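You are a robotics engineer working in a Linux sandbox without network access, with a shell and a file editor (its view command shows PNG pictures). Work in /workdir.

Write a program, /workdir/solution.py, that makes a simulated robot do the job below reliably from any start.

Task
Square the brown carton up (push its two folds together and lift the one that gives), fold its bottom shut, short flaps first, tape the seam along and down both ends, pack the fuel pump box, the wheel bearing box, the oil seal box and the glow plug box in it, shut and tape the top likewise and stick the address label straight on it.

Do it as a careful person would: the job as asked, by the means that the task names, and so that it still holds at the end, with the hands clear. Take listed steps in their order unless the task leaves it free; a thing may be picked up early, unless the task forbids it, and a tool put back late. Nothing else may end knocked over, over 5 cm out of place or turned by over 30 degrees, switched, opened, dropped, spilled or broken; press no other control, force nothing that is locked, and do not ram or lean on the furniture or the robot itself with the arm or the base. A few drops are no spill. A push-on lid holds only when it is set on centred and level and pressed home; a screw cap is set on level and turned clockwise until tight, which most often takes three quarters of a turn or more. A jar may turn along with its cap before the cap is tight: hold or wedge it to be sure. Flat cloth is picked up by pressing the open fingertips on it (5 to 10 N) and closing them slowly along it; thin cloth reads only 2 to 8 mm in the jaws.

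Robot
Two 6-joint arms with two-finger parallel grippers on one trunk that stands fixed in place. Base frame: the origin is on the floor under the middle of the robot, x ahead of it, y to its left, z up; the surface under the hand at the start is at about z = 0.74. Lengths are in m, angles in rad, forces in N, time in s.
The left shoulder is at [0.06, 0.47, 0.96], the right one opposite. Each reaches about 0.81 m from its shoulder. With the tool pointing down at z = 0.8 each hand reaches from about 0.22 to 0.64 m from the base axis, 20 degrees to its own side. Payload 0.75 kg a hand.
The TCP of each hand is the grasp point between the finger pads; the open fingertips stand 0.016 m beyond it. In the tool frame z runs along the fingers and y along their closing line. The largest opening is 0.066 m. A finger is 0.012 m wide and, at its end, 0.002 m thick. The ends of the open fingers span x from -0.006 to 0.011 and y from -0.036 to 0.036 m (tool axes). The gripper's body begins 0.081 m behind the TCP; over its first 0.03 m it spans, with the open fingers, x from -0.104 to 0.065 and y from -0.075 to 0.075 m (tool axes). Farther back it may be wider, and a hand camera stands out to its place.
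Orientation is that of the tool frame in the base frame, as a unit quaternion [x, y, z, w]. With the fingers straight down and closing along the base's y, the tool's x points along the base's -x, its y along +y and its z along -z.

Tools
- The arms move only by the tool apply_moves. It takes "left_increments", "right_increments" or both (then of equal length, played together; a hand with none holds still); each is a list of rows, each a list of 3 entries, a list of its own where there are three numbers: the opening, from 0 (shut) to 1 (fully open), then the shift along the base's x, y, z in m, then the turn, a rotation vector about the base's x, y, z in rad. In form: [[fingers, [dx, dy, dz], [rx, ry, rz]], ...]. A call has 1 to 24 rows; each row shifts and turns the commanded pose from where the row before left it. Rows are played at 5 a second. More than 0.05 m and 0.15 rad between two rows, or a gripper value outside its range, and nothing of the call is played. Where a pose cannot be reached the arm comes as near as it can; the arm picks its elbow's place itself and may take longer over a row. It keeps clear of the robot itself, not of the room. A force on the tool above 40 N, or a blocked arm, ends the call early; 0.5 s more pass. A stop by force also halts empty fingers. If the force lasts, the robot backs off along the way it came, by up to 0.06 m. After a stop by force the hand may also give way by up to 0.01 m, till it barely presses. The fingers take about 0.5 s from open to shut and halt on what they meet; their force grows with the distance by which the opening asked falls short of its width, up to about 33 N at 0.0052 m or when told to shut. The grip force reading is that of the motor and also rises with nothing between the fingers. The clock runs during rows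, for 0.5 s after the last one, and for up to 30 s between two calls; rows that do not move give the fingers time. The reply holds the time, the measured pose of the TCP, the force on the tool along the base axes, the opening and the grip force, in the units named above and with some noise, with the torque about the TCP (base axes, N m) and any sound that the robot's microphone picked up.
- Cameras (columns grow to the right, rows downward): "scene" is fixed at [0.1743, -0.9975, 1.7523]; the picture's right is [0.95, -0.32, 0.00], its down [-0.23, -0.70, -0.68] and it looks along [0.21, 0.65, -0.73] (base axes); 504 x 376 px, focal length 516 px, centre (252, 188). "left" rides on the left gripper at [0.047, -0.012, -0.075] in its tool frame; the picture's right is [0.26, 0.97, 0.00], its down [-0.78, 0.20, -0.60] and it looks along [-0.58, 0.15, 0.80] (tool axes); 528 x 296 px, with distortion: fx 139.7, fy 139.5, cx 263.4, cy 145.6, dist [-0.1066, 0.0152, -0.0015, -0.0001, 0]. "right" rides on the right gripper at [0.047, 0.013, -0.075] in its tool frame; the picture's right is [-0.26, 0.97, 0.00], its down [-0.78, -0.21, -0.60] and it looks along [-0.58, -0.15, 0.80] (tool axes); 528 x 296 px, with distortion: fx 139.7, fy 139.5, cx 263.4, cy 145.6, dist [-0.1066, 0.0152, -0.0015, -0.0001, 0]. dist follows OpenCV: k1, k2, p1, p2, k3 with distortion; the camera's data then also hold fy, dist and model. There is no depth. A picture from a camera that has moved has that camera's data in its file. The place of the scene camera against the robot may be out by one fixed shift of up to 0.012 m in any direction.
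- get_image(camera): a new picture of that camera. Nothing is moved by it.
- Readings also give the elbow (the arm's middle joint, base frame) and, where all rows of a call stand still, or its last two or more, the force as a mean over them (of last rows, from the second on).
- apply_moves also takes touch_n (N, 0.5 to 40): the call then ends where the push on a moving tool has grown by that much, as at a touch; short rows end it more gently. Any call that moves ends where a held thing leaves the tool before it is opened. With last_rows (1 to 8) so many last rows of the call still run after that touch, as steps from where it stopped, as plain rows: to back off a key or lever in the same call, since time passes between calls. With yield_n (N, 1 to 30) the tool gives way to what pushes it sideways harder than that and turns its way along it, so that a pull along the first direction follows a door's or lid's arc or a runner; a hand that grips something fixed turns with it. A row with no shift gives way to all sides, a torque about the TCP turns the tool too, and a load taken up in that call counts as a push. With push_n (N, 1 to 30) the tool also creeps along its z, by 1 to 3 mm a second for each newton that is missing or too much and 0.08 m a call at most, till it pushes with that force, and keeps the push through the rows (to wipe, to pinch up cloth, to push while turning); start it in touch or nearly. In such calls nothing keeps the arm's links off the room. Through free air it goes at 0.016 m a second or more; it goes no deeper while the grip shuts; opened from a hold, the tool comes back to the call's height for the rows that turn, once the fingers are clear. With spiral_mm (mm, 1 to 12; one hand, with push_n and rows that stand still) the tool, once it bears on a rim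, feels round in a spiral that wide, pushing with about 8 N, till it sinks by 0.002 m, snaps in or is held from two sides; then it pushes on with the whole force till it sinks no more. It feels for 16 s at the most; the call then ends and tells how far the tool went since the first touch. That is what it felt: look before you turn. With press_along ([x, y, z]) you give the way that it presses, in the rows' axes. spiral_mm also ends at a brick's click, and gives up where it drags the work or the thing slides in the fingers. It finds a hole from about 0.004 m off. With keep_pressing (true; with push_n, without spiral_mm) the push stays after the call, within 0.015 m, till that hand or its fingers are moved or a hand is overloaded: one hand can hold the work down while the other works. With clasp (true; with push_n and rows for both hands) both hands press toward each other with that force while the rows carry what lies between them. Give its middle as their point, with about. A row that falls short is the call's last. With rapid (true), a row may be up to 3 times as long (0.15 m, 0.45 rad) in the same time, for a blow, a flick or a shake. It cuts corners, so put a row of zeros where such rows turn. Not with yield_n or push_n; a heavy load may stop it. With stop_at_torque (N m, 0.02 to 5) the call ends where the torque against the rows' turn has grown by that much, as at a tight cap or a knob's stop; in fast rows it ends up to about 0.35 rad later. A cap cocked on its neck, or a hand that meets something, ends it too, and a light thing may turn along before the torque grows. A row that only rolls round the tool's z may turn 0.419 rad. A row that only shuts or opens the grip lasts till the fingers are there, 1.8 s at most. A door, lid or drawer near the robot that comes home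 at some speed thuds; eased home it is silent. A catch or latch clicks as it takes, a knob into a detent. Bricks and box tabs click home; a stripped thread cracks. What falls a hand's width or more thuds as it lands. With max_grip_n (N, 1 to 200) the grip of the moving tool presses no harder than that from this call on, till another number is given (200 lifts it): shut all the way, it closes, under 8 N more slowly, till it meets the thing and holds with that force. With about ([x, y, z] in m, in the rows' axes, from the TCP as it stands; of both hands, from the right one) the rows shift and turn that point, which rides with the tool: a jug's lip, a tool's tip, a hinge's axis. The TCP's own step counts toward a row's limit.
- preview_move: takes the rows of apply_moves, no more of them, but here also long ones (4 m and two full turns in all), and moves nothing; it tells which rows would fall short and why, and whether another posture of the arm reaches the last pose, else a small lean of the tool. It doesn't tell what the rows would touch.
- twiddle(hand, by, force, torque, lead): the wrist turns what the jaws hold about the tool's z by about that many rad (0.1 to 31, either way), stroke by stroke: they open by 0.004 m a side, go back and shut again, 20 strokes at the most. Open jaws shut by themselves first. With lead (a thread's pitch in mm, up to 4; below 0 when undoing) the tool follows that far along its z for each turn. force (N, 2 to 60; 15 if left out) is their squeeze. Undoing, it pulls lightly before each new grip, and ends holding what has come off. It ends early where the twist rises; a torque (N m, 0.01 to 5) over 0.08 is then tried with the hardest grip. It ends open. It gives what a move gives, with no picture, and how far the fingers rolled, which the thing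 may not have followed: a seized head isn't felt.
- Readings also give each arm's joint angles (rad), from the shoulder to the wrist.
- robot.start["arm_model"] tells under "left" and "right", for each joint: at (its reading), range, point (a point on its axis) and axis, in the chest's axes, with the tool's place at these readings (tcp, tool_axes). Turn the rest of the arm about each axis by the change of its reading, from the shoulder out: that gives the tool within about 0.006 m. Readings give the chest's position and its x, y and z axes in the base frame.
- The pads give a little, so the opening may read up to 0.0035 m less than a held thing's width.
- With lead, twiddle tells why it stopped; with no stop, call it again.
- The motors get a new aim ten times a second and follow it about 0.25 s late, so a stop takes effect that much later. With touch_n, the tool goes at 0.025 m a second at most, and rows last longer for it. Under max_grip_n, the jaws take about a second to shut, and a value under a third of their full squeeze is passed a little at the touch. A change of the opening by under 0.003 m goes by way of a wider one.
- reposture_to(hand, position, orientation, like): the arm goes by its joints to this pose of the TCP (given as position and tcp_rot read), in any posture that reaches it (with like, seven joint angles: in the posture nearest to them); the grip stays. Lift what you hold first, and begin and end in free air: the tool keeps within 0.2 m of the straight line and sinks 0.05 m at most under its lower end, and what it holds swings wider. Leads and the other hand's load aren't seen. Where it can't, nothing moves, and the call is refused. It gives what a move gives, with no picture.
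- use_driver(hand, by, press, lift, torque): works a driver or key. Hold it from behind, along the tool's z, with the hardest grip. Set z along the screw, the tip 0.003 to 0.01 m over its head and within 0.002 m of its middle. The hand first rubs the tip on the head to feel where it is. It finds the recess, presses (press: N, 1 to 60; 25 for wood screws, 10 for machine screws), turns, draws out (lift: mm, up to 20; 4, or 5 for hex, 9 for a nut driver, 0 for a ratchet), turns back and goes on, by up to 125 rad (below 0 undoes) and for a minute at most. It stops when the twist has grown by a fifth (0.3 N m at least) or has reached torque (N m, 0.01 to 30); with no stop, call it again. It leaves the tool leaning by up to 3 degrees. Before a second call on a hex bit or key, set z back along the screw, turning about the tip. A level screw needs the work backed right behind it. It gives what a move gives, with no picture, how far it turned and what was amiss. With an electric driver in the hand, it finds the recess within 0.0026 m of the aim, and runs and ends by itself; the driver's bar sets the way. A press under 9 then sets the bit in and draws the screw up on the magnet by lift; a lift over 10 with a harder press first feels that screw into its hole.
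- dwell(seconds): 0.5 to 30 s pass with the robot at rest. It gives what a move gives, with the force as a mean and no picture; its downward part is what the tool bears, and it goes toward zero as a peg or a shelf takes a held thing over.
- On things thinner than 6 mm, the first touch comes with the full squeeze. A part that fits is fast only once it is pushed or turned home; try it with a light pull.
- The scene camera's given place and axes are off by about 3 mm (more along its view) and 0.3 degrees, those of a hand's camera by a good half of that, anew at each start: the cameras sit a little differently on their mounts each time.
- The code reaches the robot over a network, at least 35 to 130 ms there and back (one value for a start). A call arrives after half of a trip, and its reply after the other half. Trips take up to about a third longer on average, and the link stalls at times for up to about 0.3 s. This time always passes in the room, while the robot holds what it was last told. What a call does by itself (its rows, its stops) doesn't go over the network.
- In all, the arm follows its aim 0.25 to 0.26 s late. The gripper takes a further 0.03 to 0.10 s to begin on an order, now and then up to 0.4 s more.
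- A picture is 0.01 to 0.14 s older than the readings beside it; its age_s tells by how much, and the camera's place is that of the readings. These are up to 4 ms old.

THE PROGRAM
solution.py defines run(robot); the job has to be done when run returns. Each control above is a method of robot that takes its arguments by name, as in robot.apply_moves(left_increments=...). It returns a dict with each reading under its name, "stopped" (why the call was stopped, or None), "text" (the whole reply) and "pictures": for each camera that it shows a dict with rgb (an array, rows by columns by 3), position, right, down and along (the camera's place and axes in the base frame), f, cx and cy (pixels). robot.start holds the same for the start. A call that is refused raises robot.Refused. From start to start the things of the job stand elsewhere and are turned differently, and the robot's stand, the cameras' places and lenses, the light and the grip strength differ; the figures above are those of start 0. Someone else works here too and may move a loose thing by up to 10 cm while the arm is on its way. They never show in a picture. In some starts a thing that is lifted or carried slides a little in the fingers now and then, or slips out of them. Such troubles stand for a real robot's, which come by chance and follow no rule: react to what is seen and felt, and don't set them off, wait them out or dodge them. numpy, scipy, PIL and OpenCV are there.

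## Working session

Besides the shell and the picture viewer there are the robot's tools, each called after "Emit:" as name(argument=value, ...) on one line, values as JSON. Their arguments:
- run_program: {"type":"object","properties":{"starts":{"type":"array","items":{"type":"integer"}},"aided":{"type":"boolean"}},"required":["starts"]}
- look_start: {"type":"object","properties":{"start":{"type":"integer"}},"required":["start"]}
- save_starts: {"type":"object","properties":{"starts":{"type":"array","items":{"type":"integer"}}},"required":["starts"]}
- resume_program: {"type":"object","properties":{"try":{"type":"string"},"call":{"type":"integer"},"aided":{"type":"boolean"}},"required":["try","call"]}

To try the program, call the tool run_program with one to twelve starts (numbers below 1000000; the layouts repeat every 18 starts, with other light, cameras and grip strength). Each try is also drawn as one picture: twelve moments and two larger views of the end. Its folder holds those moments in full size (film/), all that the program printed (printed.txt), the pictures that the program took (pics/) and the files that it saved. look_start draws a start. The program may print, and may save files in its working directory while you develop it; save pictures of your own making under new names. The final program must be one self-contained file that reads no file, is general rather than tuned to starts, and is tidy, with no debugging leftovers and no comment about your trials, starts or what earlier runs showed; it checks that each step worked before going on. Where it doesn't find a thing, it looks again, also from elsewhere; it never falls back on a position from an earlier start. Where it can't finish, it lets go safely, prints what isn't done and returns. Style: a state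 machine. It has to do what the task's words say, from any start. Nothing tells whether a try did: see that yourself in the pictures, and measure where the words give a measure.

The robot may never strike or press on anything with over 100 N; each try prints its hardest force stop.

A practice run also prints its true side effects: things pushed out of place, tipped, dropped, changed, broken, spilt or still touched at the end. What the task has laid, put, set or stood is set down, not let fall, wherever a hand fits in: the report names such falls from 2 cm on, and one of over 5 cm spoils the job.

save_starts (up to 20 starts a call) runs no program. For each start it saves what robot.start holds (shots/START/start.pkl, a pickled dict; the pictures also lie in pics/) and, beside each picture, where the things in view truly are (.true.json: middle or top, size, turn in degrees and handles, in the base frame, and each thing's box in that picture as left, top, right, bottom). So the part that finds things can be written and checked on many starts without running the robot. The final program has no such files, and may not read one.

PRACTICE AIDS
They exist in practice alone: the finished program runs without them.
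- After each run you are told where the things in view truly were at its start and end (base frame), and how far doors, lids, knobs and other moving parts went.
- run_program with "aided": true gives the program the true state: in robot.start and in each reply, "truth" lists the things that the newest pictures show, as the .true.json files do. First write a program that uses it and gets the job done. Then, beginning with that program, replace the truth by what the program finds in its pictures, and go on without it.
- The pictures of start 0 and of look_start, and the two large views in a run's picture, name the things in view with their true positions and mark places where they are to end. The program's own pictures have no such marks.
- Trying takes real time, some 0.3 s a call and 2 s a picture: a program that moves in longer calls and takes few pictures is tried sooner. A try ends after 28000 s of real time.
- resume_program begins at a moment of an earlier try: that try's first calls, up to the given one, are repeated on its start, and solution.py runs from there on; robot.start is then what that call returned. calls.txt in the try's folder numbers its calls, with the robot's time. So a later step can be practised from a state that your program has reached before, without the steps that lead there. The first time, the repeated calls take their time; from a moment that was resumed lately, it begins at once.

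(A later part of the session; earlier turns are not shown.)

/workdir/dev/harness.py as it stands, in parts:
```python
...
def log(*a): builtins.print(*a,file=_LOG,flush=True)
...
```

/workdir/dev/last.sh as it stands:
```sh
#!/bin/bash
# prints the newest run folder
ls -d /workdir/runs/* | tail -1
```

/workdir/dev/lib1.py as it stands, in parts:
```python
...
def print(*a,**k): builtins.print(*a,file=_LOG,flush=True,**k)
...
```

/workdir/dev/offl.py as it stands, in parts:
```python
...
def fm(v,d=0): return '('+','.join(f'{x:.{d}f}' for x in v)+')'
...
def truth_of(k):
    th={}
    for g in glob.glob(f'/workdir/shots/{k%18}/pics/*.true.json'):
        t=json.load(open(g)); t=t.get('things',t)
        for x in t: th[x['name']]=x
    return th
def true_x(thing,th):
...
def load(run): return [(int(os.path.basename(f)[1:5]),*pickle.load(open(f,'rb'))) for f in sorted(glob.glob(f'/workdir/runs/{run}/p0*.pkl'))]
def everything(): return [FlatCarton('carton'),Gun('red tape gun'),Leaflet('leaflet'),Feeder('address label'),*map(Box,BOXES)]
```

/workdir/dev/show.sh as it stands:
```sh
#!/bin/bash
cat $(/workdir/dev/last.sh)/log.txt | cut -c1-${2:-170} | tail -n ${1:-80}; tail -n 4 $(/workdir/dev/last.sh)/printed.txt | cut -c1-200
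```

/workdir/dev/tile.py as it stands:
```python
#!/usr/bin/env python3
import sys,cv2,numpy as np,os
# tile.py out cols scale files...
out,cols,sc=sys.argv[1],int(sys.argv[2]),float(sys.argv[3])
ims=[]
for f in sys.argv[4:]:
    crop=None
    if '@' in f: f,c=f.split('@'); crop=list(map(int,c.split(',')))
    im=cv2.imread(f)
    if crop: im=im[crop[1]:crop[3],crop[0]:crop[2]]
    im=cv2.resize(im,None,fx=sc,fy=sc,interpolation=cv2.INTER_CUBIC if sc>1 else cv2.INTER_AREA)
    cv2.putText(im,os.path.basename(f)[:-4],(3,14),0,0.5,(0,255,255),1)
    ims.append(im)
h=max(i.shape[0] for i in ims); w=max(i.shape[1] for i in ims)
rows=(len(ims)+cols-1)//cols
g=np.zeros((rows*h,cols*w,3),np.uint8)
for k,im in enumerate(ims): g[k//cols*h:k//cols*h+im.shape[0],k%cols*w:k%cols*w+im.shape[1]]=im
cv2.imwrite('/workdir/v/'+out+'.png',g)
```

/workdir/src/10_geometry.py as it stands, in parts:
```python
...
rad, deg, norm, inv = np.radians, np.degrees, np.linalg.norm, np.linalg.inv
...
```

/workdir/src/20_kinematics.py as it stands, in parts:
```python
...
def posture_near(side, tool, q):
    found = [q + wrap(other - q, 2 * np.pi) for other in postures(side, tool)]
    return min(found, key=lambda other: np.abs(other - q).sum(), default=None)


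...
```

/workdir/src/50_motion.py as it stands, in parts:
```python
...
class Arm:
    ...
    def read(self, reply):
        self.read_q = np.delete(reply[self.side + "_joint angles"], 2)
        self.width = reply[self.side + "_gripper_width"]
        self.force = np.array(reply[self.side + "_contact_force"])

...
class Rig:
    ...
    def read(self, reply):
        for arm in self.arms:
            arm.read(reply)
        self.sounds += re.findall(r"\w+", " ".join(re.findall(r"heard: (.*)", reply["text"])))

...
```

```bash
cd /workdir; dev/show.sh
```

```text
12 #58 l (481,-80,775) e(5,2,8) r(0,-0,-0) F(-3,15,3) w66.0 lee0.17
12 #58 r (472,-417,770) e(-1,-5,2) r(-0,-0,-1) F(0,-10,0) w66.0 lee0.64
   TRUTH 12 #59 o(475,-257,746) az-90 w(-1.00,-0.00,0.00) th2 U(0,0,0,0) L(0,0,0,0)
24 #61 l (481,-81,775) e(5,1,8) r(-0,-1,-1) F(-3,21,2) w66.0 lee0.17
24 #61 r (469,-417,780) e(-3,-5,0) r(-0,0,-0) F(2,-19,-1) w66.0 lee0.66
   TRUTH 24 #62 o(474,-257,751) az-90 w(-1.00,0.00,0.00) th2 U(0,0,0,0) L(0,0,0,0)
30 #63 l (481,-82,775) e(5,1,7) r(-0,-1,-1) F(2,20,2) w66.0 lee0.17
30 #63 r (469,-417,780) e(-3,-5,0) r(-0,0,-1) F(1,-24,-1) w66.0 lee0.66
   TRUTH 30 #64 o(474,-257,751) az-90 w(-1.00,0.01,0.00) th2 U(0,0,0,0) L(0,0,0,0)
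      NOTE #65 stops so far: 1
      NOTE #65 stopped in row 3 (right hand): the arm was blocked (hand on something outside); the commanded pose is now the measured one
    ~~~~~~~~~^^^^^^^^^^^^^^^^^^^^^^^^^^^^^^^^^^^^^^^^^^^^^^^^^^^^^^^^^^^^^^^^^^^^^
  File "solution.py", line 954, in send
    raise Trouble(f"a move was cut short: {reply['stopped'] or 'out of reach'}")
<run_path>.Trouble: a move was cut short: stopped in row 3 (right hand): the arm was blocked (hand on something outside); the commanded pose is now the measured one
```

```bash
cd /workdir; cat > /tmp/a.py <<'EOF'
exec(open('/workdir/dev/offl.py').read())
for k in range(18):
    th=truth_of(k); s=f'{k:2d} '
    for t in everything():
        x=true_x(t,th); s+=f"{t.name[:4]}"+('(%.0f,%.0f,%.0f) '%(x[0]*1000,x[1]*1000,x[2]) if x is not None else '? ')
    print(s)
print(th.keys())
print(open('/workdir/runs/057_start4/log.txt').read()[:0])
EOF
python3 /tmp/a.py; grep -l . runs/*/log.txt | while read f; do if grep -q "joints allow\|would fall\|reach" $f; then echo $f; fi; done | head; ls runs/050_start14 | head -30
```

```text
 0 cart(451,-298,-90) red ? leaf? addr(610,83,-90) fuel(496,192,41) whee(351,12,-42) oil (542,-32,-81) glow(384,192,-143) 
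 1 cart(425,-202,-90) red (464,-543,10) leaf? addr(560,133,-90) fuel(378,225,-78) whee(574,17,171) oil (428,103,-112) glow(301,192,-104) 
 2 cart(466,-266,-94) red ? leaf? addr(636,106,-72) fuel(520,108,25) whee(366,74,-168) oil (514,-1,-82) glow(387,147,-177) 
 3 cart(461,-216,-119) red ? leaf? addr(633,177,-110) fuel(510,195,-82) whee(407,69,-130) oil (516,65,-12) glow(351,204,145) 
 4 cart(475,-252,-90) red ? leaf? addr(610,83,-90) fuel(499,108,-65) whee(361,-5,19) oil (504,-23,6) glow(370,138,-94) 
 5 cart(425,-302,-90) red ? leaf? addr(560,33,-90) fuel(428,136,-9) whee(529,-80,-93) oil (429,-41,-59) glow(442,51,169) 
 6 cart(485,-227,-83) red ? leaf? addr(600,175,-97) fuel(494,200,-114) whee(390,116,-63) oil (478,39,173) glow(392,223,106) 
 7 cart(444,-190,-67) red ? leaf? addr(589,177,-89) fuel(479,196,88) whee(303,66,-91) oil (476,97,156) glow(396,100,-90) 
 8 cart(414,-179,-97) red ? leaf? addr(561,187,-66) fuel(440,286,167) whee(324,98,89) oil (437,179,-123) glow(328,198,-11) 
 9 cart(407,-224,-85) red ? leaf(676,-190,-81) addr(539,170,-105) fuel(417,181,72) whee(298,28,-1) oil (415,45,-101) glow(300,140,82) 
10 cart(544,-266,-83) red ? leaf? addr(583,69,-75) fuel(470,120,12) whee(358,-15,-20) oil (456,23,52) glow(332,99,115) 
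11 cart(425,-202,-90) red ? leaf? addr(560,133,-90) fuel(316,161,-22) whee(316,49,42) oil (459,92,54) glow(412,264,-177) 
12 cart(347,-249,-112) red ? leaf(674,-203,-105) addr(560,119,-70) fuel(407,208,-153) whee(298,24,-158) oil (388,34,-123) glow(302,192,70) 
13 cart(475,-202,-90) red ? leaf? addr(610,133,-90) fuel(505,169,-177) whee(499,244,-80) oil (547,25,79) glow(346,204,92) 
14 cart(369,-184,-74) red ? leaf? addr(553,129,-65) fuel(413,239,-115) whee(344,93,-66) oil (446,82,154) glow(298,206,70) 
15 cart(400,-179,-85) red ? leaf? addr(584,118,-98) fuel(398,248,63) whee(355,85,81) oil (440,74,-26) glow(308,261,99) 
16 cart(475,-152,-90) red ? leaf? addr(610,183,-90) fuel(494,179,-130) whee(329,95,90) oil (417,77,-160) glow(358,207,-109) 
17 cart(453,-195,-59) red ? leaf? addr(587,53,-79) fuel(538,199,98) whee(326,71,-90) oil (414,127,150) glow(313,199,93) 
dict_keys(['fuel pump box', 'brown carton inside', 'wheel bearing box', 'oil seal box', 'glow plug box', 'address label', 'brown carton left bottom flap', 'brown carton front bottom flap', 'brown carton left wall', 'brown carton back bottom flap', 'brown carton left top flap', 'brown carton front top flap', 'brown carton back wall', 'brown carton right bottom flap', 'brown carton back top flap', 'label feeder'])

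runs/008_start0/log.txt
runs/010_start16/log.txt
runs/012_start16/log.txt
runs/013_start16/log.txt
runs/023_start1/log.txt
runs/024_start1/log.txt
runs/030_start1/log.txt
runs/034_start1/log.txt
runs/036_start1/log.txt
runs/044_start1/log.txt
calls.txt
film
film.png
log.txt
p0001.pkl
p0004.pkl
p0006.pkl
p0008.pkl
p0010.pkl
p0012.pkl
p0014.pkl
p0016.pkl
p0018.pkl
p0020.pkl
p0022.pkl
p0024.pkl
p0027.pkl
p0029.pkl
p0031.pkl
p0033.pkl
p0035.pkl
p0037.pkl
p0039.pkl
p0041.pkl
p0043.pkl
p0045.pkl
p0047.pkl
pics
printed.txt
solution.py
```

```bash
cd /workdir; for f in runs/*/solution.py; do if grep -q "preview_move(right_increments=rows)" $f; then echo $f; cut -c1-260 $(dirname $f)/log.txt | grep -v " J " | head -24; fi; done; python3 dev/tile.py out 2 1.5 shots/12/pics/*scene.png shots/9/pics/*scene.png
```

```text
runs/024_start1/solution.py
 #2 r (454,-204,871) e(-1,-4,-12) r(-1,1,-0) F(2,1,-1) w30.0 
90 0 30 right hand would fall short: row 15, 16, 17, 18, 19, 20, 21, 22 (row 15: the arm would meet the robot's body; short by 0.006 m and 0.0 rad; no clear posture reaches the last pose from here)
90 0 40 right hand would fall short: row 14, 15, 16, 17, 18, 19, 20, 21, 22 (row 14: the arm would meet the robot's body; short by 0.005 m and 0.0 rad; no clear posture reaches the last pose from here)
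90 0 50 right hand would fall short: row 14, 15, 16, 17, 18, 19, 20, 21, 22 (row 14: the arm would meet the robot's body; short by 0.009 m and 0.0 rad; no clear posture reaches the last pose from here)
90 30 30 right hand would fall short: row 16, 17, 18, 19, 20, 21, 22 (row 16: the arm would meet the robot's body; short by 0.01 m and 0.0 rad; no clear posture reaches the last pose from here)
90 30 40 right hand would fall short: row 15, 16, 17, 18, 19, 20, 21, 22 (row 15: the arm would meet the robot's body; short by 0.008 m and 0.0 rad; no clear posture reaches the last pose from here)
90 30 50 right hand would fall short: row 15, 16, 17, 18, 19, 20, 21, 22 (row 15: the arm would meet the robot's body; short by 0.013 m and 0.0 rad; no clear posture reaches the last pose from here)
90 30 60 right hand would fall short: row 13, 14, 15, 16, 17, 18, 19, 20, 21, 22 (row 13: the arm would meet the robot's body; short by 0.013 m and 0.0 rad; no clear posture reaches the last pose from here)
90 60 40 right hand would fall short: row 18, 19, 20, 21, 22 (row 18: the arm would meet the robot's body; short by 0.01 m and 0.0 rad; no clear posture reaches the last pose from here)
90 60 50 right hand would fall short: row 17, 18, 19, 20, 21, 22 (row 17: the arm would meet the robot's body; short by 0.006 m and 0.0 rad; no clear posture reaches the last pose from here)
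90 60 60 right hand would fall short: row 17, 18, 19, 20, 21, 22 (row 17: the arm would meet the robot's body; short by 0.013 m and 0.0 rad; no clear posture reaches the last pose from here)
-90 0 30 right hand would fall short: row 15, 16, 17, 18, 19, 20, 21, 22 (row 15: the arm would meet the robot's body; short by 0.006 m and 0.0 rad; no clear posture reaches the last pose from here)
-90 0 40 right hand would fall short: row 14, 15, 16, 17, 18, 19, 20, 21, 22 (row 14: the arm would meet the robot's body; short by 0.005 m and 0.0 rad; no clear posture reaches the last pose from here)
-90 0 50 right hand would fall short: row 12, 13, 14, 15, 16, 17, 18, 19, 20, 21, 22 (row 12: the arm would meet the robot's body; short by 0.006 m and 0.0 rad; no clear posture reaches the last pose from here)
-90 30 30 right hand would fall short: row 16, 17, 18, 19, 20, 21, 22 (row 16: the arm would meet the robot's body; short by 0.013 m and 0.0 rad; no clear posture reaches the last pose from here)
-90 30 40 right hand would fall short: row 14, 15, 16, 17, 18, 19, 20, 21, 22 (row 14: the arm would meet the robot's body; short by 0.013 m and 0.0 rad; no clear posture reaches the last pose from here)
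-90 30 50 right hand would fall short: row 12, 13, 14, 15, 16, 17, 18, 19, 20, 21, 22 (row 12: the arm would meet the robot's body; short by 0.009 m and 0.0 rad; no clear posture reaches the last pose from here)
-90 30 60 right hand would fall short: row 11, 12, 13, 14, 15, 16, 17, 18, 19, 20, 21, 22 (row 11: the arm would meet the robot's body; short by 0.008 m and 0.0 rad; no clear posture reaches the last pose from here)
-90 60 40 right hand would fall short: row 13, 14, 15, 16, 17, 18, 19, 20, 21, 22 (row 13: the arm would meet the robot's body; short by 0.008 m and 0.0 rad; no clear posture reaches the last pose from here)
-90 60 50 right hand would fall short: row 12, 13, 14, 15, 16, 17, 18, 19, 20, 21, 22 (row 12: the arm would meet the robot's body; short by 0.01 m and 0.0 rad; no clear posture reaches the last pose from here)
-90 60 60 right hand would fall short: row 11, 12, 13, 14, 15, 16, 17, 18, 19, 20, 21, 22 (row 11: the arm would meet the robot's body; short by 0.005 m and 0.0 rad; no clear posture reaches the last pose from here)
```

View /workdir/v/out.png

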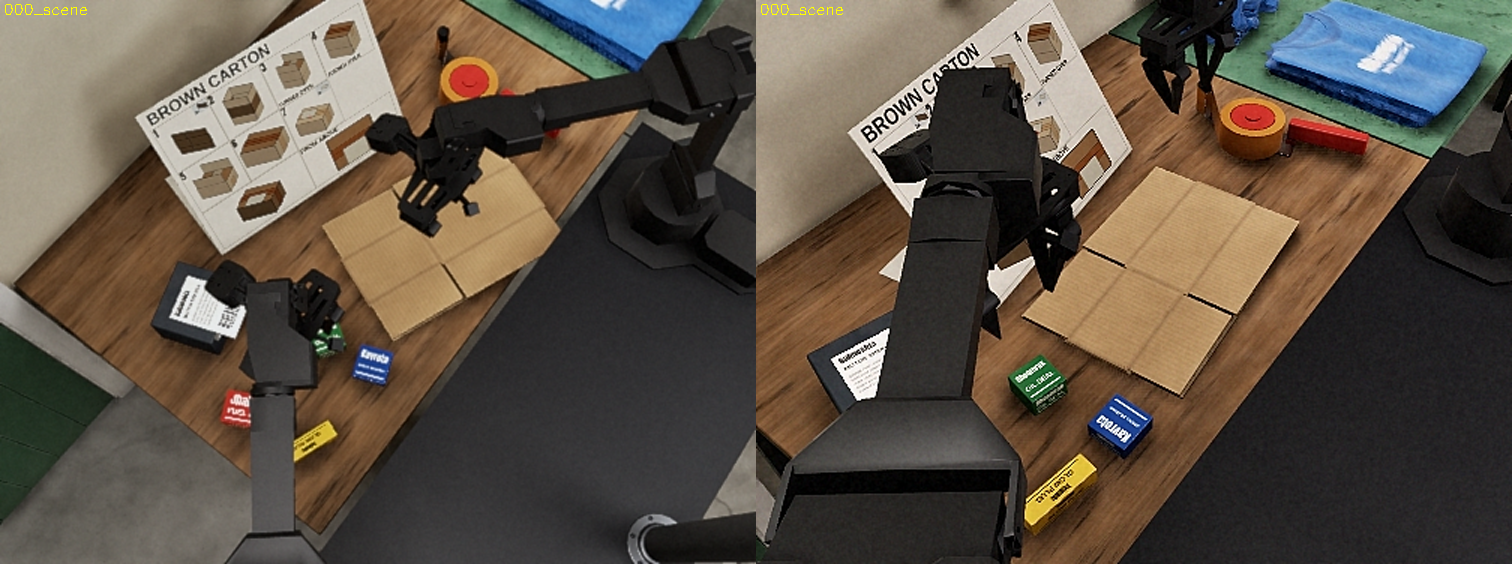

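```bash
cd /workdir; ls runs/*/calls.pkl; cat > /tmp/a.py <<'EOF'
exec(open('/workdir/dev/offl.py').read())
import glob
for f in sorted(glob.glob('/workdir/runs/*/calls.pkl')):
    C=pickle.load(open(f,'rb'))
    for side in ('left','right'):
        rows=[c for c in C if c[2]==side and len(c)>9 and c[1]=='apply_moves']
        if len(rows)<3: continue
        print(f.split('/')[3],side,len(rows))
        for c in rows[:14]:
            n,name,s,cmd,trend,trim,aim,loads,q,F,T,t=c
            qc=posture_near(side,cmd,q)
            print('  ',n,'lag',fm(deg(qc-q),2),'trend',fm(trend,1),'err',fm(deg(q-aim),2),fm(F))
EOF
python3 /tmp/a.py | grep -A14 "05[456]" | cut -c1-150 | head -70
```

```text
runs/053_start0/calls.pkl
runs/054_start4/calls.pkl
runs/055_start4/calls.pkl
runs/056_start4/calls.pkl
054_start4 left 6
   7 lag (-0.44,-0.29,-1.28,0.22,0.15,-0.18) trend (1.0,1.0,-1.0,0.5,1.0,1.0) err (0.71,-0.01,0.34,-0.11,0.10,0.43) (-2,2,-1)
   9 lag (0.49,-1.60,0.45,-0.68,-0.40,0.33) trend (1.0,-1.0,1.0,-1.0,-1.0,1.0) err (-0.22,0.47,-0.47,0.35,0.09,-0.08) (1,-2,-1)
   11 lag (-0.15,-0.84,-0.73,0.24,-0.23,-0.27) trend (-1.0,1.0,-1.0,1.0,-1.0,-1.0) err (-0.12,0.47,-0.26,0.01,-0.16,0.02) (-2,3,0)
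   13 lag (0.33,-2.03,-0.82,0.18,-0.12,0.66) trend (0.3,-1.0,-1.0,1.0,1.0,1.0) err (-0.26,0.45,-0.20,0.13,0.23,-0.41) (0,0,-1)
   15 lag (-0.23,-0.66,-0.91,-0.11,0.12,-0.31) trend (-1.0,1.0,-1.0,-1.0,1.0,-1.0) err (-0.04,0.16,-0.04,-0.11,0.13,0.06) (-4,3,-0)
   17 lag (-0.38,-0.94,-0.43,0.30,-0.21,0.14) trend (-1.0,-1.0,1.0,-1.0,-1.0,1.0) err (0.11,-0.28,0.35,-0.52,-0.08,0.11) (3,-1,1)
054_start4 right 9
   2 lag (-0.01,-2.05,0.76,0.00,-0.33,-0.22) trend (-1.0,-1.0,1.0,0.0,-1.0,-1.0) err (-0.26,0.85,-0.79,0.00,0.08,-0.03) (3,1,1)
   4 lag (0.32,-0.47,-0.16,-0.54,-0.17,0.59) trend (1.0,1.0,1.0,-1.0,-1.0,1.0) err (-0.05,0.39,0.14,0.24,-0.11,-0.34) (-0,0,2)
   19 lag (0.21,-0.21,-1.00,0.11,0.21,-0.25) trend (1.0,1.0,-1.0,1.0,1.0,-1.0) err (0.06,-0.02,0.05,0.11,0.04,-0.00) (-3,-3,-0)
   21 lag (0.29,-0.94,-0.56,-0.41,-0.54,0.22) trend (1.0,1.0,-1.0,-1.0,-1.0,-1.0) err (-0.02,0.45,-0.41,0.16,0.25,-0.47) (-3,-3,0)
   23 lag (-0.20,-1.13,0.08,2.57,-0.60,-2.55) trend (-1.0,-1.0,1.0,1.0,-1.0,-1.0) err (-0.07,-0.15,-0.13,-2.29,0.27,2.30) (2,2,-0)
   25 lag (-0.09,-0.44,-0.91,-0.03,0.32,-0.41) trend (-1.0,1.0,-1.0,-1.0,1.0,-1.0) err (-0.18,0.18,-0.01,-0.10,-0.03,0.16) (-3,-1,-1)
   27 lag (2.24,-5.95,7.04,-4.17,-6.83,19.37) trend (1.0,-1.0,1.0,-1.0,-1.0,1.0) err (-1.97,5.06,-7.10,3.88,6.48,-19.12) (2,2,-0)
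   28 lag (0.12,-1.08,0.27,0.12,-0.53,-0.11) trend (1.0,-1.0,1.0,-1.0,-1.0,1.0) err (0.15,0.19,-0.34,-0.42,0.18,0.36) (3,-0,0)
   30 lag (-0.24,-0.35,-1.21,0.22,0.34,-0.36) trend (-1.0,1.0,-1.0,1.0,1.0,-1.0) err (-0.03,0.24,0.24,0.00,-0.13,0.11) (-2,-0,-2)
055_start4 left 19
   32 lag (0.15,-1.14,-0.04,0.41,-0.76,0.21) trend (1.0,1.0,-1.0,1.0,-1.0,1.0) err (0.12,0.45,-0.97,-0.11,0.38,0.04) (-2,4,1)
   34 lag (0.15,-0.96,-0.20,1.51,-0.70,-1.72) trend (1.0,1.0,-0.6,1.0,-1.0,-1.0) err (0.12,0.24,-0.61,-1.21,0.34,1.47) (-2,2,2)
   35 lag (-0.39,-2.15,0.35,0.14,-0.48,-0.29) trend (-0.6,-0.6,0.4,1.0,-1.0,-1.0) err (0.12,0.24,-0.21,1.19,-0.18,-1.11) (2,-2,-1)
   36 lag (-0.43,-2.36,0.47,0.38,-0.33,-0.15) trend (-0.6,-0.6,0.4,-0.6,0.6,0.6) err (0.06,0.24,-0.15,-0.41,0.22,0.09) (2,-3,-3)
   37 lag (-0.37,-2.56,0.19,0.13,-0.24,-0.11) trend (-0.6,-0.6,0.4,0.4,-0.4,0.6) err (-0.05,0.24,0.25,0.39,-0.29,-0.02) (4,-4,-2)
   38 lag (-0.33,-2.60,-0.02,0.19,-0.74,-0.38) trend (-0.6,-0.6,0.4,-0.2,-0.4,0.6) err (-0.05,0.07,0.25,-0.13,0.45,0.26) (0,-0,-2)
   43 lag (-0.33,-1.25,-0.24,0.39,-0.09,-0.56) trend (-0.6,0.8,0.0,1.0,-1.0,-1.0) err (-0.05,-0.40,0.33,-0.06,-0.35,0.05) (2,-1,-0)
   44 lag (-0.33,-0.78,-0.48,0.16,0.09,-0.41) trend (-0.6,1.0,-0.3,1.0,-1.0,-1.0) err (-0.05,-0.76,0.42,0.18,-0.53,-0.10) (0,-1,0)
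   45 lag (-0.21,-0.65,-0.74,0.61,-0.13,-0.89) trend (-0.6,1.0,-0.7,1.0,-1.0,-1.0) err (-0.17,-0.89,0.51,-0.28,-0.32,0.38) (-2,2,2)
   46 lag (-0.21,-0.74,-0.53,1.07,-0.45,-1.32) trend (-0.6,1.0,-1.0,1.0,-1.0,-1.0) err (-0.17,-0.80,0.15,-0.74,0.01,0.81) (-3,3,0)
   47 lag (-0.21,-0.72,-0.64,1.42,-0.66,-1.81) trend (-0.6,1.0,-1.0,1.0,-1.0,-1.0) err (-0.17,-0.82,0.26,-1.09,0.22,1.30) (-2,3,2)
   48 lag (-0.21,-0.81,-0.41,1.31,-0.63,-1.67) trend (-0.6,1.0,-1.0,1.0,-1.0,-1.0) err (-0.17,-0.73,0.03,-0.98,0.19,1.16) (-3,3,2)
   49 lag (-0.21,-0.55,-0.47,0.86,-0.66,-0.96) trend (-0.6,1.0,-1.0,1.0,-1.0,-1.0) err (-0.17,-0.99,0.10,-0.53,0.22,0.45) (-4,3,4)
   50 lag (-0.42,-2.75,-0.37,0.94,-0.08,-0.79) trend (-1.0,-1.0,-1.0,-1.0,1.0,1.0) err (-0.07,-0.03,-0.01,-1.04,0.14,0.77) (-0,-1,-3)
055_start4 right 21
   33 lag (0.20,-0.24,0.05,0.53,-0.50,0.06) trend (-1.0,1.0,1.0,1.0,-1.0,-1.0) err (-0.47,-0.02,-0.01,-0.15,0.28,-0.31) (1,-0,2)
   34 lag (0.20,-0.45,-0.06,0.45,-0.32,-0.16) trend (-1.0,1.0,1.0,1.0,-1.0,-1.0) err (-0.47,0.14,0.17,-0.10,0.12,-0.09) (1,-0,2)
   39 lag (0.52,-1.56,-0.41,0.14,-0.10,-0.02) trend (0.6,-0.6,-0.6,1.0,-1.0,-1.0) err (0.04,0.14,-0.34,0.30,-0.11,-0.15) (-2,-0,-1)
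   40 lag (0.48,-1.67,0.37,0.34,-0.29,0.22) trend (0.6,-0.6,0.4,-0.6,-1.0,0.6) err (0.04,0.14,-0.40,-0.50,0.18,0.14) (2,-1,-1)
   41 lag (0.45,-1.79,0.13,0.35,-0.16,0.11) trend (0.6,-0.6,0.4,0.4,-1.0,0.6) err (0.04,0.14,0.17,0.13,-0.11,0.14) (2,-1,-2)
   42 lag (0.41,-1.90,-0.01,0.18,-0.18,-0.01) trend (0.6,-0.6,0.4,0.4,-1.0,0.6) err (0.04,0.14,0.17,0.18,0.01,0.14) (1,0,-2)
   51 lag (0.30,-0.50,0.10,0.39,-0.13,-0.19) trend (0.6,1.0,0.4,1.0,-1.0,-0.6) err (0.16,-0.28,0.06,0.11,-0.05,0.03) (-1,-0,1)
   52 lag (0.30,-0.60,0.09,0.35,-0.18,-0.19) trend (0.6,1.0,0.3,1.0,-1.0,-1.0) err (0.16,-0.18,0.06,0.15,0.01,-0.08) (1,0,1)
   53 lag (0.30,-0.58,0.06,0.37,-0.29,-0.26) trend (0.6,1.0,0.3,1.0,-1.0,-1.0) err (0.16,-0.20,0.08,0.13,0.12,-0.01) (0,-1,1)
   54 lag (0.30,-0.56,0.02,0.45,-0.46,-0.27) trend (0.6,1.0,0.2,1.0,-1.0,-1.0) err (0.16,-0.22,0.09,0.05,0.29,-0.00) (-0,0,0)
   55 lag (0.30,-0.14,-0.04,0.64,-0.68,-0.45) trend (0.6,1.0,0.1,1.0,-1.0,-1.0) err (0.16,-0.64,0.11,-0.14,0.51,0.18) (-3,-2,6)
   56 lag (0.32,-1.88,0.18,0.28,0.07,0.15) trend (1.0,-1.0,1.0,-0.0,0.8,1.0) err (0.24,-0.14,0.26,-0.00,0.22,0.08) (3,-1,-2)
   57 lag (0.60,-1.83,0.29,0.39,-0.54,0.57) trend (1.0,-1.0,1.0,1.0,-1.0,1.0) err (-0.04,-0.19,0.17,0.11,0.37,-0.34) (2,-1,-1)
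   59 lag (0.29,-1.69,-0.06,0.49,0.03,0.23) trend (1.0,-1.0,1.0,1.0,-1.0,1.0) err (1.91,-0.30,0.57,0.80,0.08,0.00) (1,-0,-2)
056_start4 left 22
   32 lag (0.01,-1.19,0.15,1.43,-0.88,-0.80) trend (1.0,1.0,-1.0,1.0,-1.0,1.0) err (0.26,0.50,-1.16,-1.13,0.50,1.05) (-2,4,1)
   34 lag (0.07,-0.86,-0.12,1.46,-0.39,-1.68) trend (1.0,1.0,-0.6,1.0,-1.0,-1.0) err (0.20,0.15,-0.68,-1.17,0.03,1.43) (-2,2,1)
   35 lag (-0.42,-1.98,0.37,0.74,-0.42,-0.93) trend (-0.6,-0.6,0.4,1.0,-1.0,-1.0) err (0.09,0.15,-0.16,0.55,0.03,-0.47) (2,-3,-1)
   36 lag (-0.38,-2.11,0.34,0.32,-0.27,-0.25) trend (-0.6,-0.6,0.4,-0.6,-1.0,0.6) err (-0.03,0.15,0.01,0.15,-0.14,-0.35) (2,-2,-1)
   37 lag (-0.36,-2.18,0.21,0.31,-0.15,-0.24) trend (-0.6,-0.6,0.4,-0.6,0.6,0.6) err (-0.03,0.09,0.12,0.04,0.26,-0.06) (3,-2,-2)
   38 lag (-0.33,-2.26,-0.01,0.50,-0.49,-0.18) trend (-0.6,-0.6,0.4,-0.6,-0.4,0.6) err (-0.03,0.09,0.24,-0.19,0.14,-0.06) (2,-2,-2)
   42 lag (-0.22,-1.02,-0.22,0.23,-0.48,-0.27) trend (-0.6,0.8,0.0,1.0,-1.0,-1.0) err (-0.14,-0.26,0.32,0.43,-0.03,-0.38) (-2,2,2)
   43 lag (-0.22,-0.73,-0.46,-0.22,-0.41,0.15) trend (-0.6,1.0,-0.3,1.0,-1.0,-1.0) err (-0.14,-0.45,0.40,0.88,-0.10,-0.80) (-2,2,1)
   44 lag (-0.22,-0.65,-0.72,0.25,-0.51,-0.35) trend (-0.6,1.0,-0.7,1.0,-1.0,-1.0) err (-0.14,-0.52,0.49,0.41,0.00,-0.30) (-2,2,1)
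   45 lag (-0.22,-0.69,-0.68,0.61,-0.72,-0.79) trend (-0.6,1.0,-1.0,1.0,-1.0,-1.0) err (-0.14,-0.49,0.31,0.05,0.21,0.15) (-3,2,2)
   46 lag (-0.22,-0.84,-0.27,0.92,-0.81,-1.07) trend (-0.6,1.0,-1.0,1.0,-1.0,-1.0) err (-0.14,-0.34,-0.10,-0.26,0.31,0.42) (-3,3,0)
   47 lag (-0.16,-0.58,-0.27,1.06,-0.90,-1.29) trend (-0.6,1.0,-1.0,1.0,-1.0,-1.0) err (-0.20,-0.60,-0.10,-0.40,0.39,0.64) (-5,4,5)
   48 lag (-0.16,-0.38,-0.10,1.09,-1.04,-1.40) trend (-0.6,1.0,-1.0,1.0,-1.0,-1.0) err (-0.20,-0.80,-0.27,-0.43,0.53,0.76) (-6,6,9)
   54 lag (-0.16,-1.36,0.24,-0.15,-0.37,0.20) trend (-0.6,-0.0,-0.7,-0.3,-0.5,0.4) err (-0.20,-0.44,-0.46,0.53,0.00,-0.50) (0,-1,0)
056_start4 right 23
   33 lag (0.20,-0.24,0.05,0.53,-0.50,0.06) trend (-1.0,1.0,1.0,1.0,-1.0,-1.0) err (-0.47,-0.02,-0.01,-0.15,0.28,-0.31) (1,-0,2)
   34 lag (0.20,-0.34,-0.06,0.57,-0.32,-0.27) trend (-1.0,1.0,1.0,1.0,-1.0,-1.0) err (-0.47,0.02,0.17,-0.22,0.12,0.02) (1,-0,2)
   39 lag (0.29,-1.56,-0.53,0.43,-0.10,-0.02) trend (0.6,-0.6,-0.6,1.0,-1.0,-1.0) err (0.27,0.14,-0.23,0.01,-0.11,-0.15) (-1,0,-2)
   40 lag (-0.20,-1.67,0.27,0.30,-0.24,0.05) trend (-0.4,-0.6,0.4,1.0,-1.0,0.6) err (0.27,0.14,-0.40,0.13,0.12,0.31) (0,-0,-2)
   41 lag (-0.09,-1.79,0.21,-0.04,-0.22,-0.28) trend (-0.4,-0.6,0.4,-0.6,-1.0,-0.4) err (-0.07,0.14,0.00,0.01,0.01,0.14) (2,1,-1)
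   49 lag (-0.03,-0.38,0.04,0.14,0.06,-0.10) trend (-0.4,1.0,0.4,0.1,-1.0,-1.0) err (-0.13,-0.28,0.17,-0.00,-0.28,-0.20) (0,0,0)
   50 lag (-0.03,-0.37,0.03,0.26,-0.11,-0.11) trend (-0.4,1.0,0.3,0.9,-1.0,-1.0) err (-0.13,-0.29,0.18,0.04,-0.11,-0.19) (1,0,1)
```

```bash
cd /workdir; grep -h -A1 "TRUTH presented\|TRUTH hook\|TRUTH pinch\|TRUTH released\|TRUTH left out\|TRUTH vertical\|TRUTH above\|TRUTH stood" runs/0{2[5-9],3[0-6]}_start1/log.txt | grep -v "^--" | cut -c1-190 | head -50
```

```text
   TRUTH hook #37 o(463,-203,746) u(-0.02,-1.00,0.00) az-91 w(-1.00,0.02,0.00) th=2.0  [8 1]
=== hooked at call 37
   TRUTH pinch #39 o(463,-203,746) u(-0.02,-1.00,0.00) az-91 w(-1.00,0.02,0.00) th=2.0  [8 1]
 #40 l (450,-67,849) e(-4,8,-33) r(3,2,0) F(1,0,-1) w66.0 
   TRUTH hook #44 o(465,-203,746) u(-0.01,-1.00,0.00) az-90 w(-1.00,0.01,-0.00) th=2.0 bb=-4 fb=1 lb=-1 [10 1]
=== hooked at call 44
   TRUTH pinch #46 o(472,-199,746) u(0.03,-1.00,0.00) az-88 w(-1.00,-0.03,-0.00) th=2.0 bb=-12 fb=1 lb=-1 [10 1]
 #47 l (452,-68,847) e(-1,7,-35) r(3,2,0) F(0,0,-2) w66.0 
   TRUTH hook #37 o(464,-203,746) u(-0.01,-1.00,0.00) az-90 w(-1.00,0.01,-0.00) th=2.0 bb=-3 fb=1 lb=-1 [9 1]
 #38 r (345,-213,772) e(-8,5,-4) r(-1,1,1) F(-3,2,-1) w30.4 
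   TRUTH hook #42 o(469,-202,746) u(0.02,-1.00,-0.00) az-89 w(-1.00,-0.02,-0.00) th=2.0 bb=-4 lb=-1 [9 1]
=== hooked at call 42
   TRUTH pinch #44 o(472,-200,746) u(0.03,-1.00,0.00) az-88 w(-1.00,-0.03,-0.00) th=2.0 bb=-20 lb=-1 [9 1]
 #45 l (329,117,987) e(-1,-3,-13) r(1,1,-0) F(2,-2,-1) w66.0 
   TRUTH hook #36 o(472,-202,746) u(0.05,-1.00,0.00) az-87 w(-1.00,-0.05,-0.00) th=2.0 bb=-4 lb=-1 [9 1]
 #37 r (358,-255,779) e(3,0,-4) r(-1,-0,-0) F(5,3,-4) w5.6 
   TRUTH pinch #38 o(473,-202,746) u(0.06,-1.00,0.00) az-86 w(-1.00,-0.06,-0.00) th=2.0 bb=-22 lb=-1 [9 1]
 #39 l (326,138,990) e(-4,-2,-10) r(1,1,-0) F(2,-2,-1) w66.0 
   TRUTH presented #42 o(409,-243,980) u(-0.67,-0.74,0.04) az-132 w(-0.61,0.58,0.54) th=5.1 bb=-6 ft=1 lt=-1 [10 1]
right in flap (75,-2,1)
   TRUTH pinched #59 o(412,-252,983) u(-0.70,-0.71,0.03) az-135 w(-0.61,0.62,0.50) th=6.1 bb=-8 ft=1 lt=-1 [10 1]
=== pinched at call 59
   TRUTH released #77 o(412,-209,938) u(-0.68,-0.73,0.04) az-133 w(-0.61,0.59,0.53) th=79.9 bb=-8 ft=1 lb=-1 lt=-1 rt=1 [10 1]
   PATH  left -0.06 (1.19,0.57,1.50,1.81,0.23,-3.12)
   TRUTH released #79 o(403,-222,944) u(-0.68,-0.73,0.05) az-133 w(-0.60,0.60,0.53) th=96.5 bb=-6 ft=1 lb=-1 lt=-1 rb=-2 rt=1 [10 1]
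 #80 r (421,-170,1050) e(1,4,-16) r(-1,2,-0) F(2,3,0) w2.4 
   TRUTH left out #81 o(440,-238,913) u(-0.67,-0.74,0.06) az-132 w(-0.59,0.59,0.55) th=84.9 bb=-6 ft=1 lb=-1 lt=-1 rb=-1 rt=1 [10 0]
 #82 l J (298,98,1009) e(-2,-2,-11) q(0.98,-0.11,2.06,0.13,0.43,-0.17) margin 0.35
   TRUTH vertical #85 o(348,-222,908) u(-1.00,-0.06,0.00) az-177 w(-0.01,0.20,0.98) th=84.8 bb=-8 ft=1 lb=-1 lt=-1 rb=-1 rt=1 [10 0]
right in flap (74,-2,2) [[-0.95  0.04 -0.32]
   TRUTH above #87 o(372,-165,891) u(-1.00,0.01,-0.02) az179 w(-0.02,0.01,1.00) th=84.8 bb=-9 ft=1 lb=-1 lt=-1 rb=-1 rt=1 [10 1]
   PATH  right -0.02 (0.61,-0.07,1.90,3.07,-0.93,0.73)
   TRUTH stood #95 o(373,-163,866) u(-1.00,0.01,-0.00) az179 w(-0.00,0.00,1.00) th=84.4 bb=-9 ft=1 lb=-1 lt=-1 rb=-1 rt=1 [11 1]
=== stood at call 95
```

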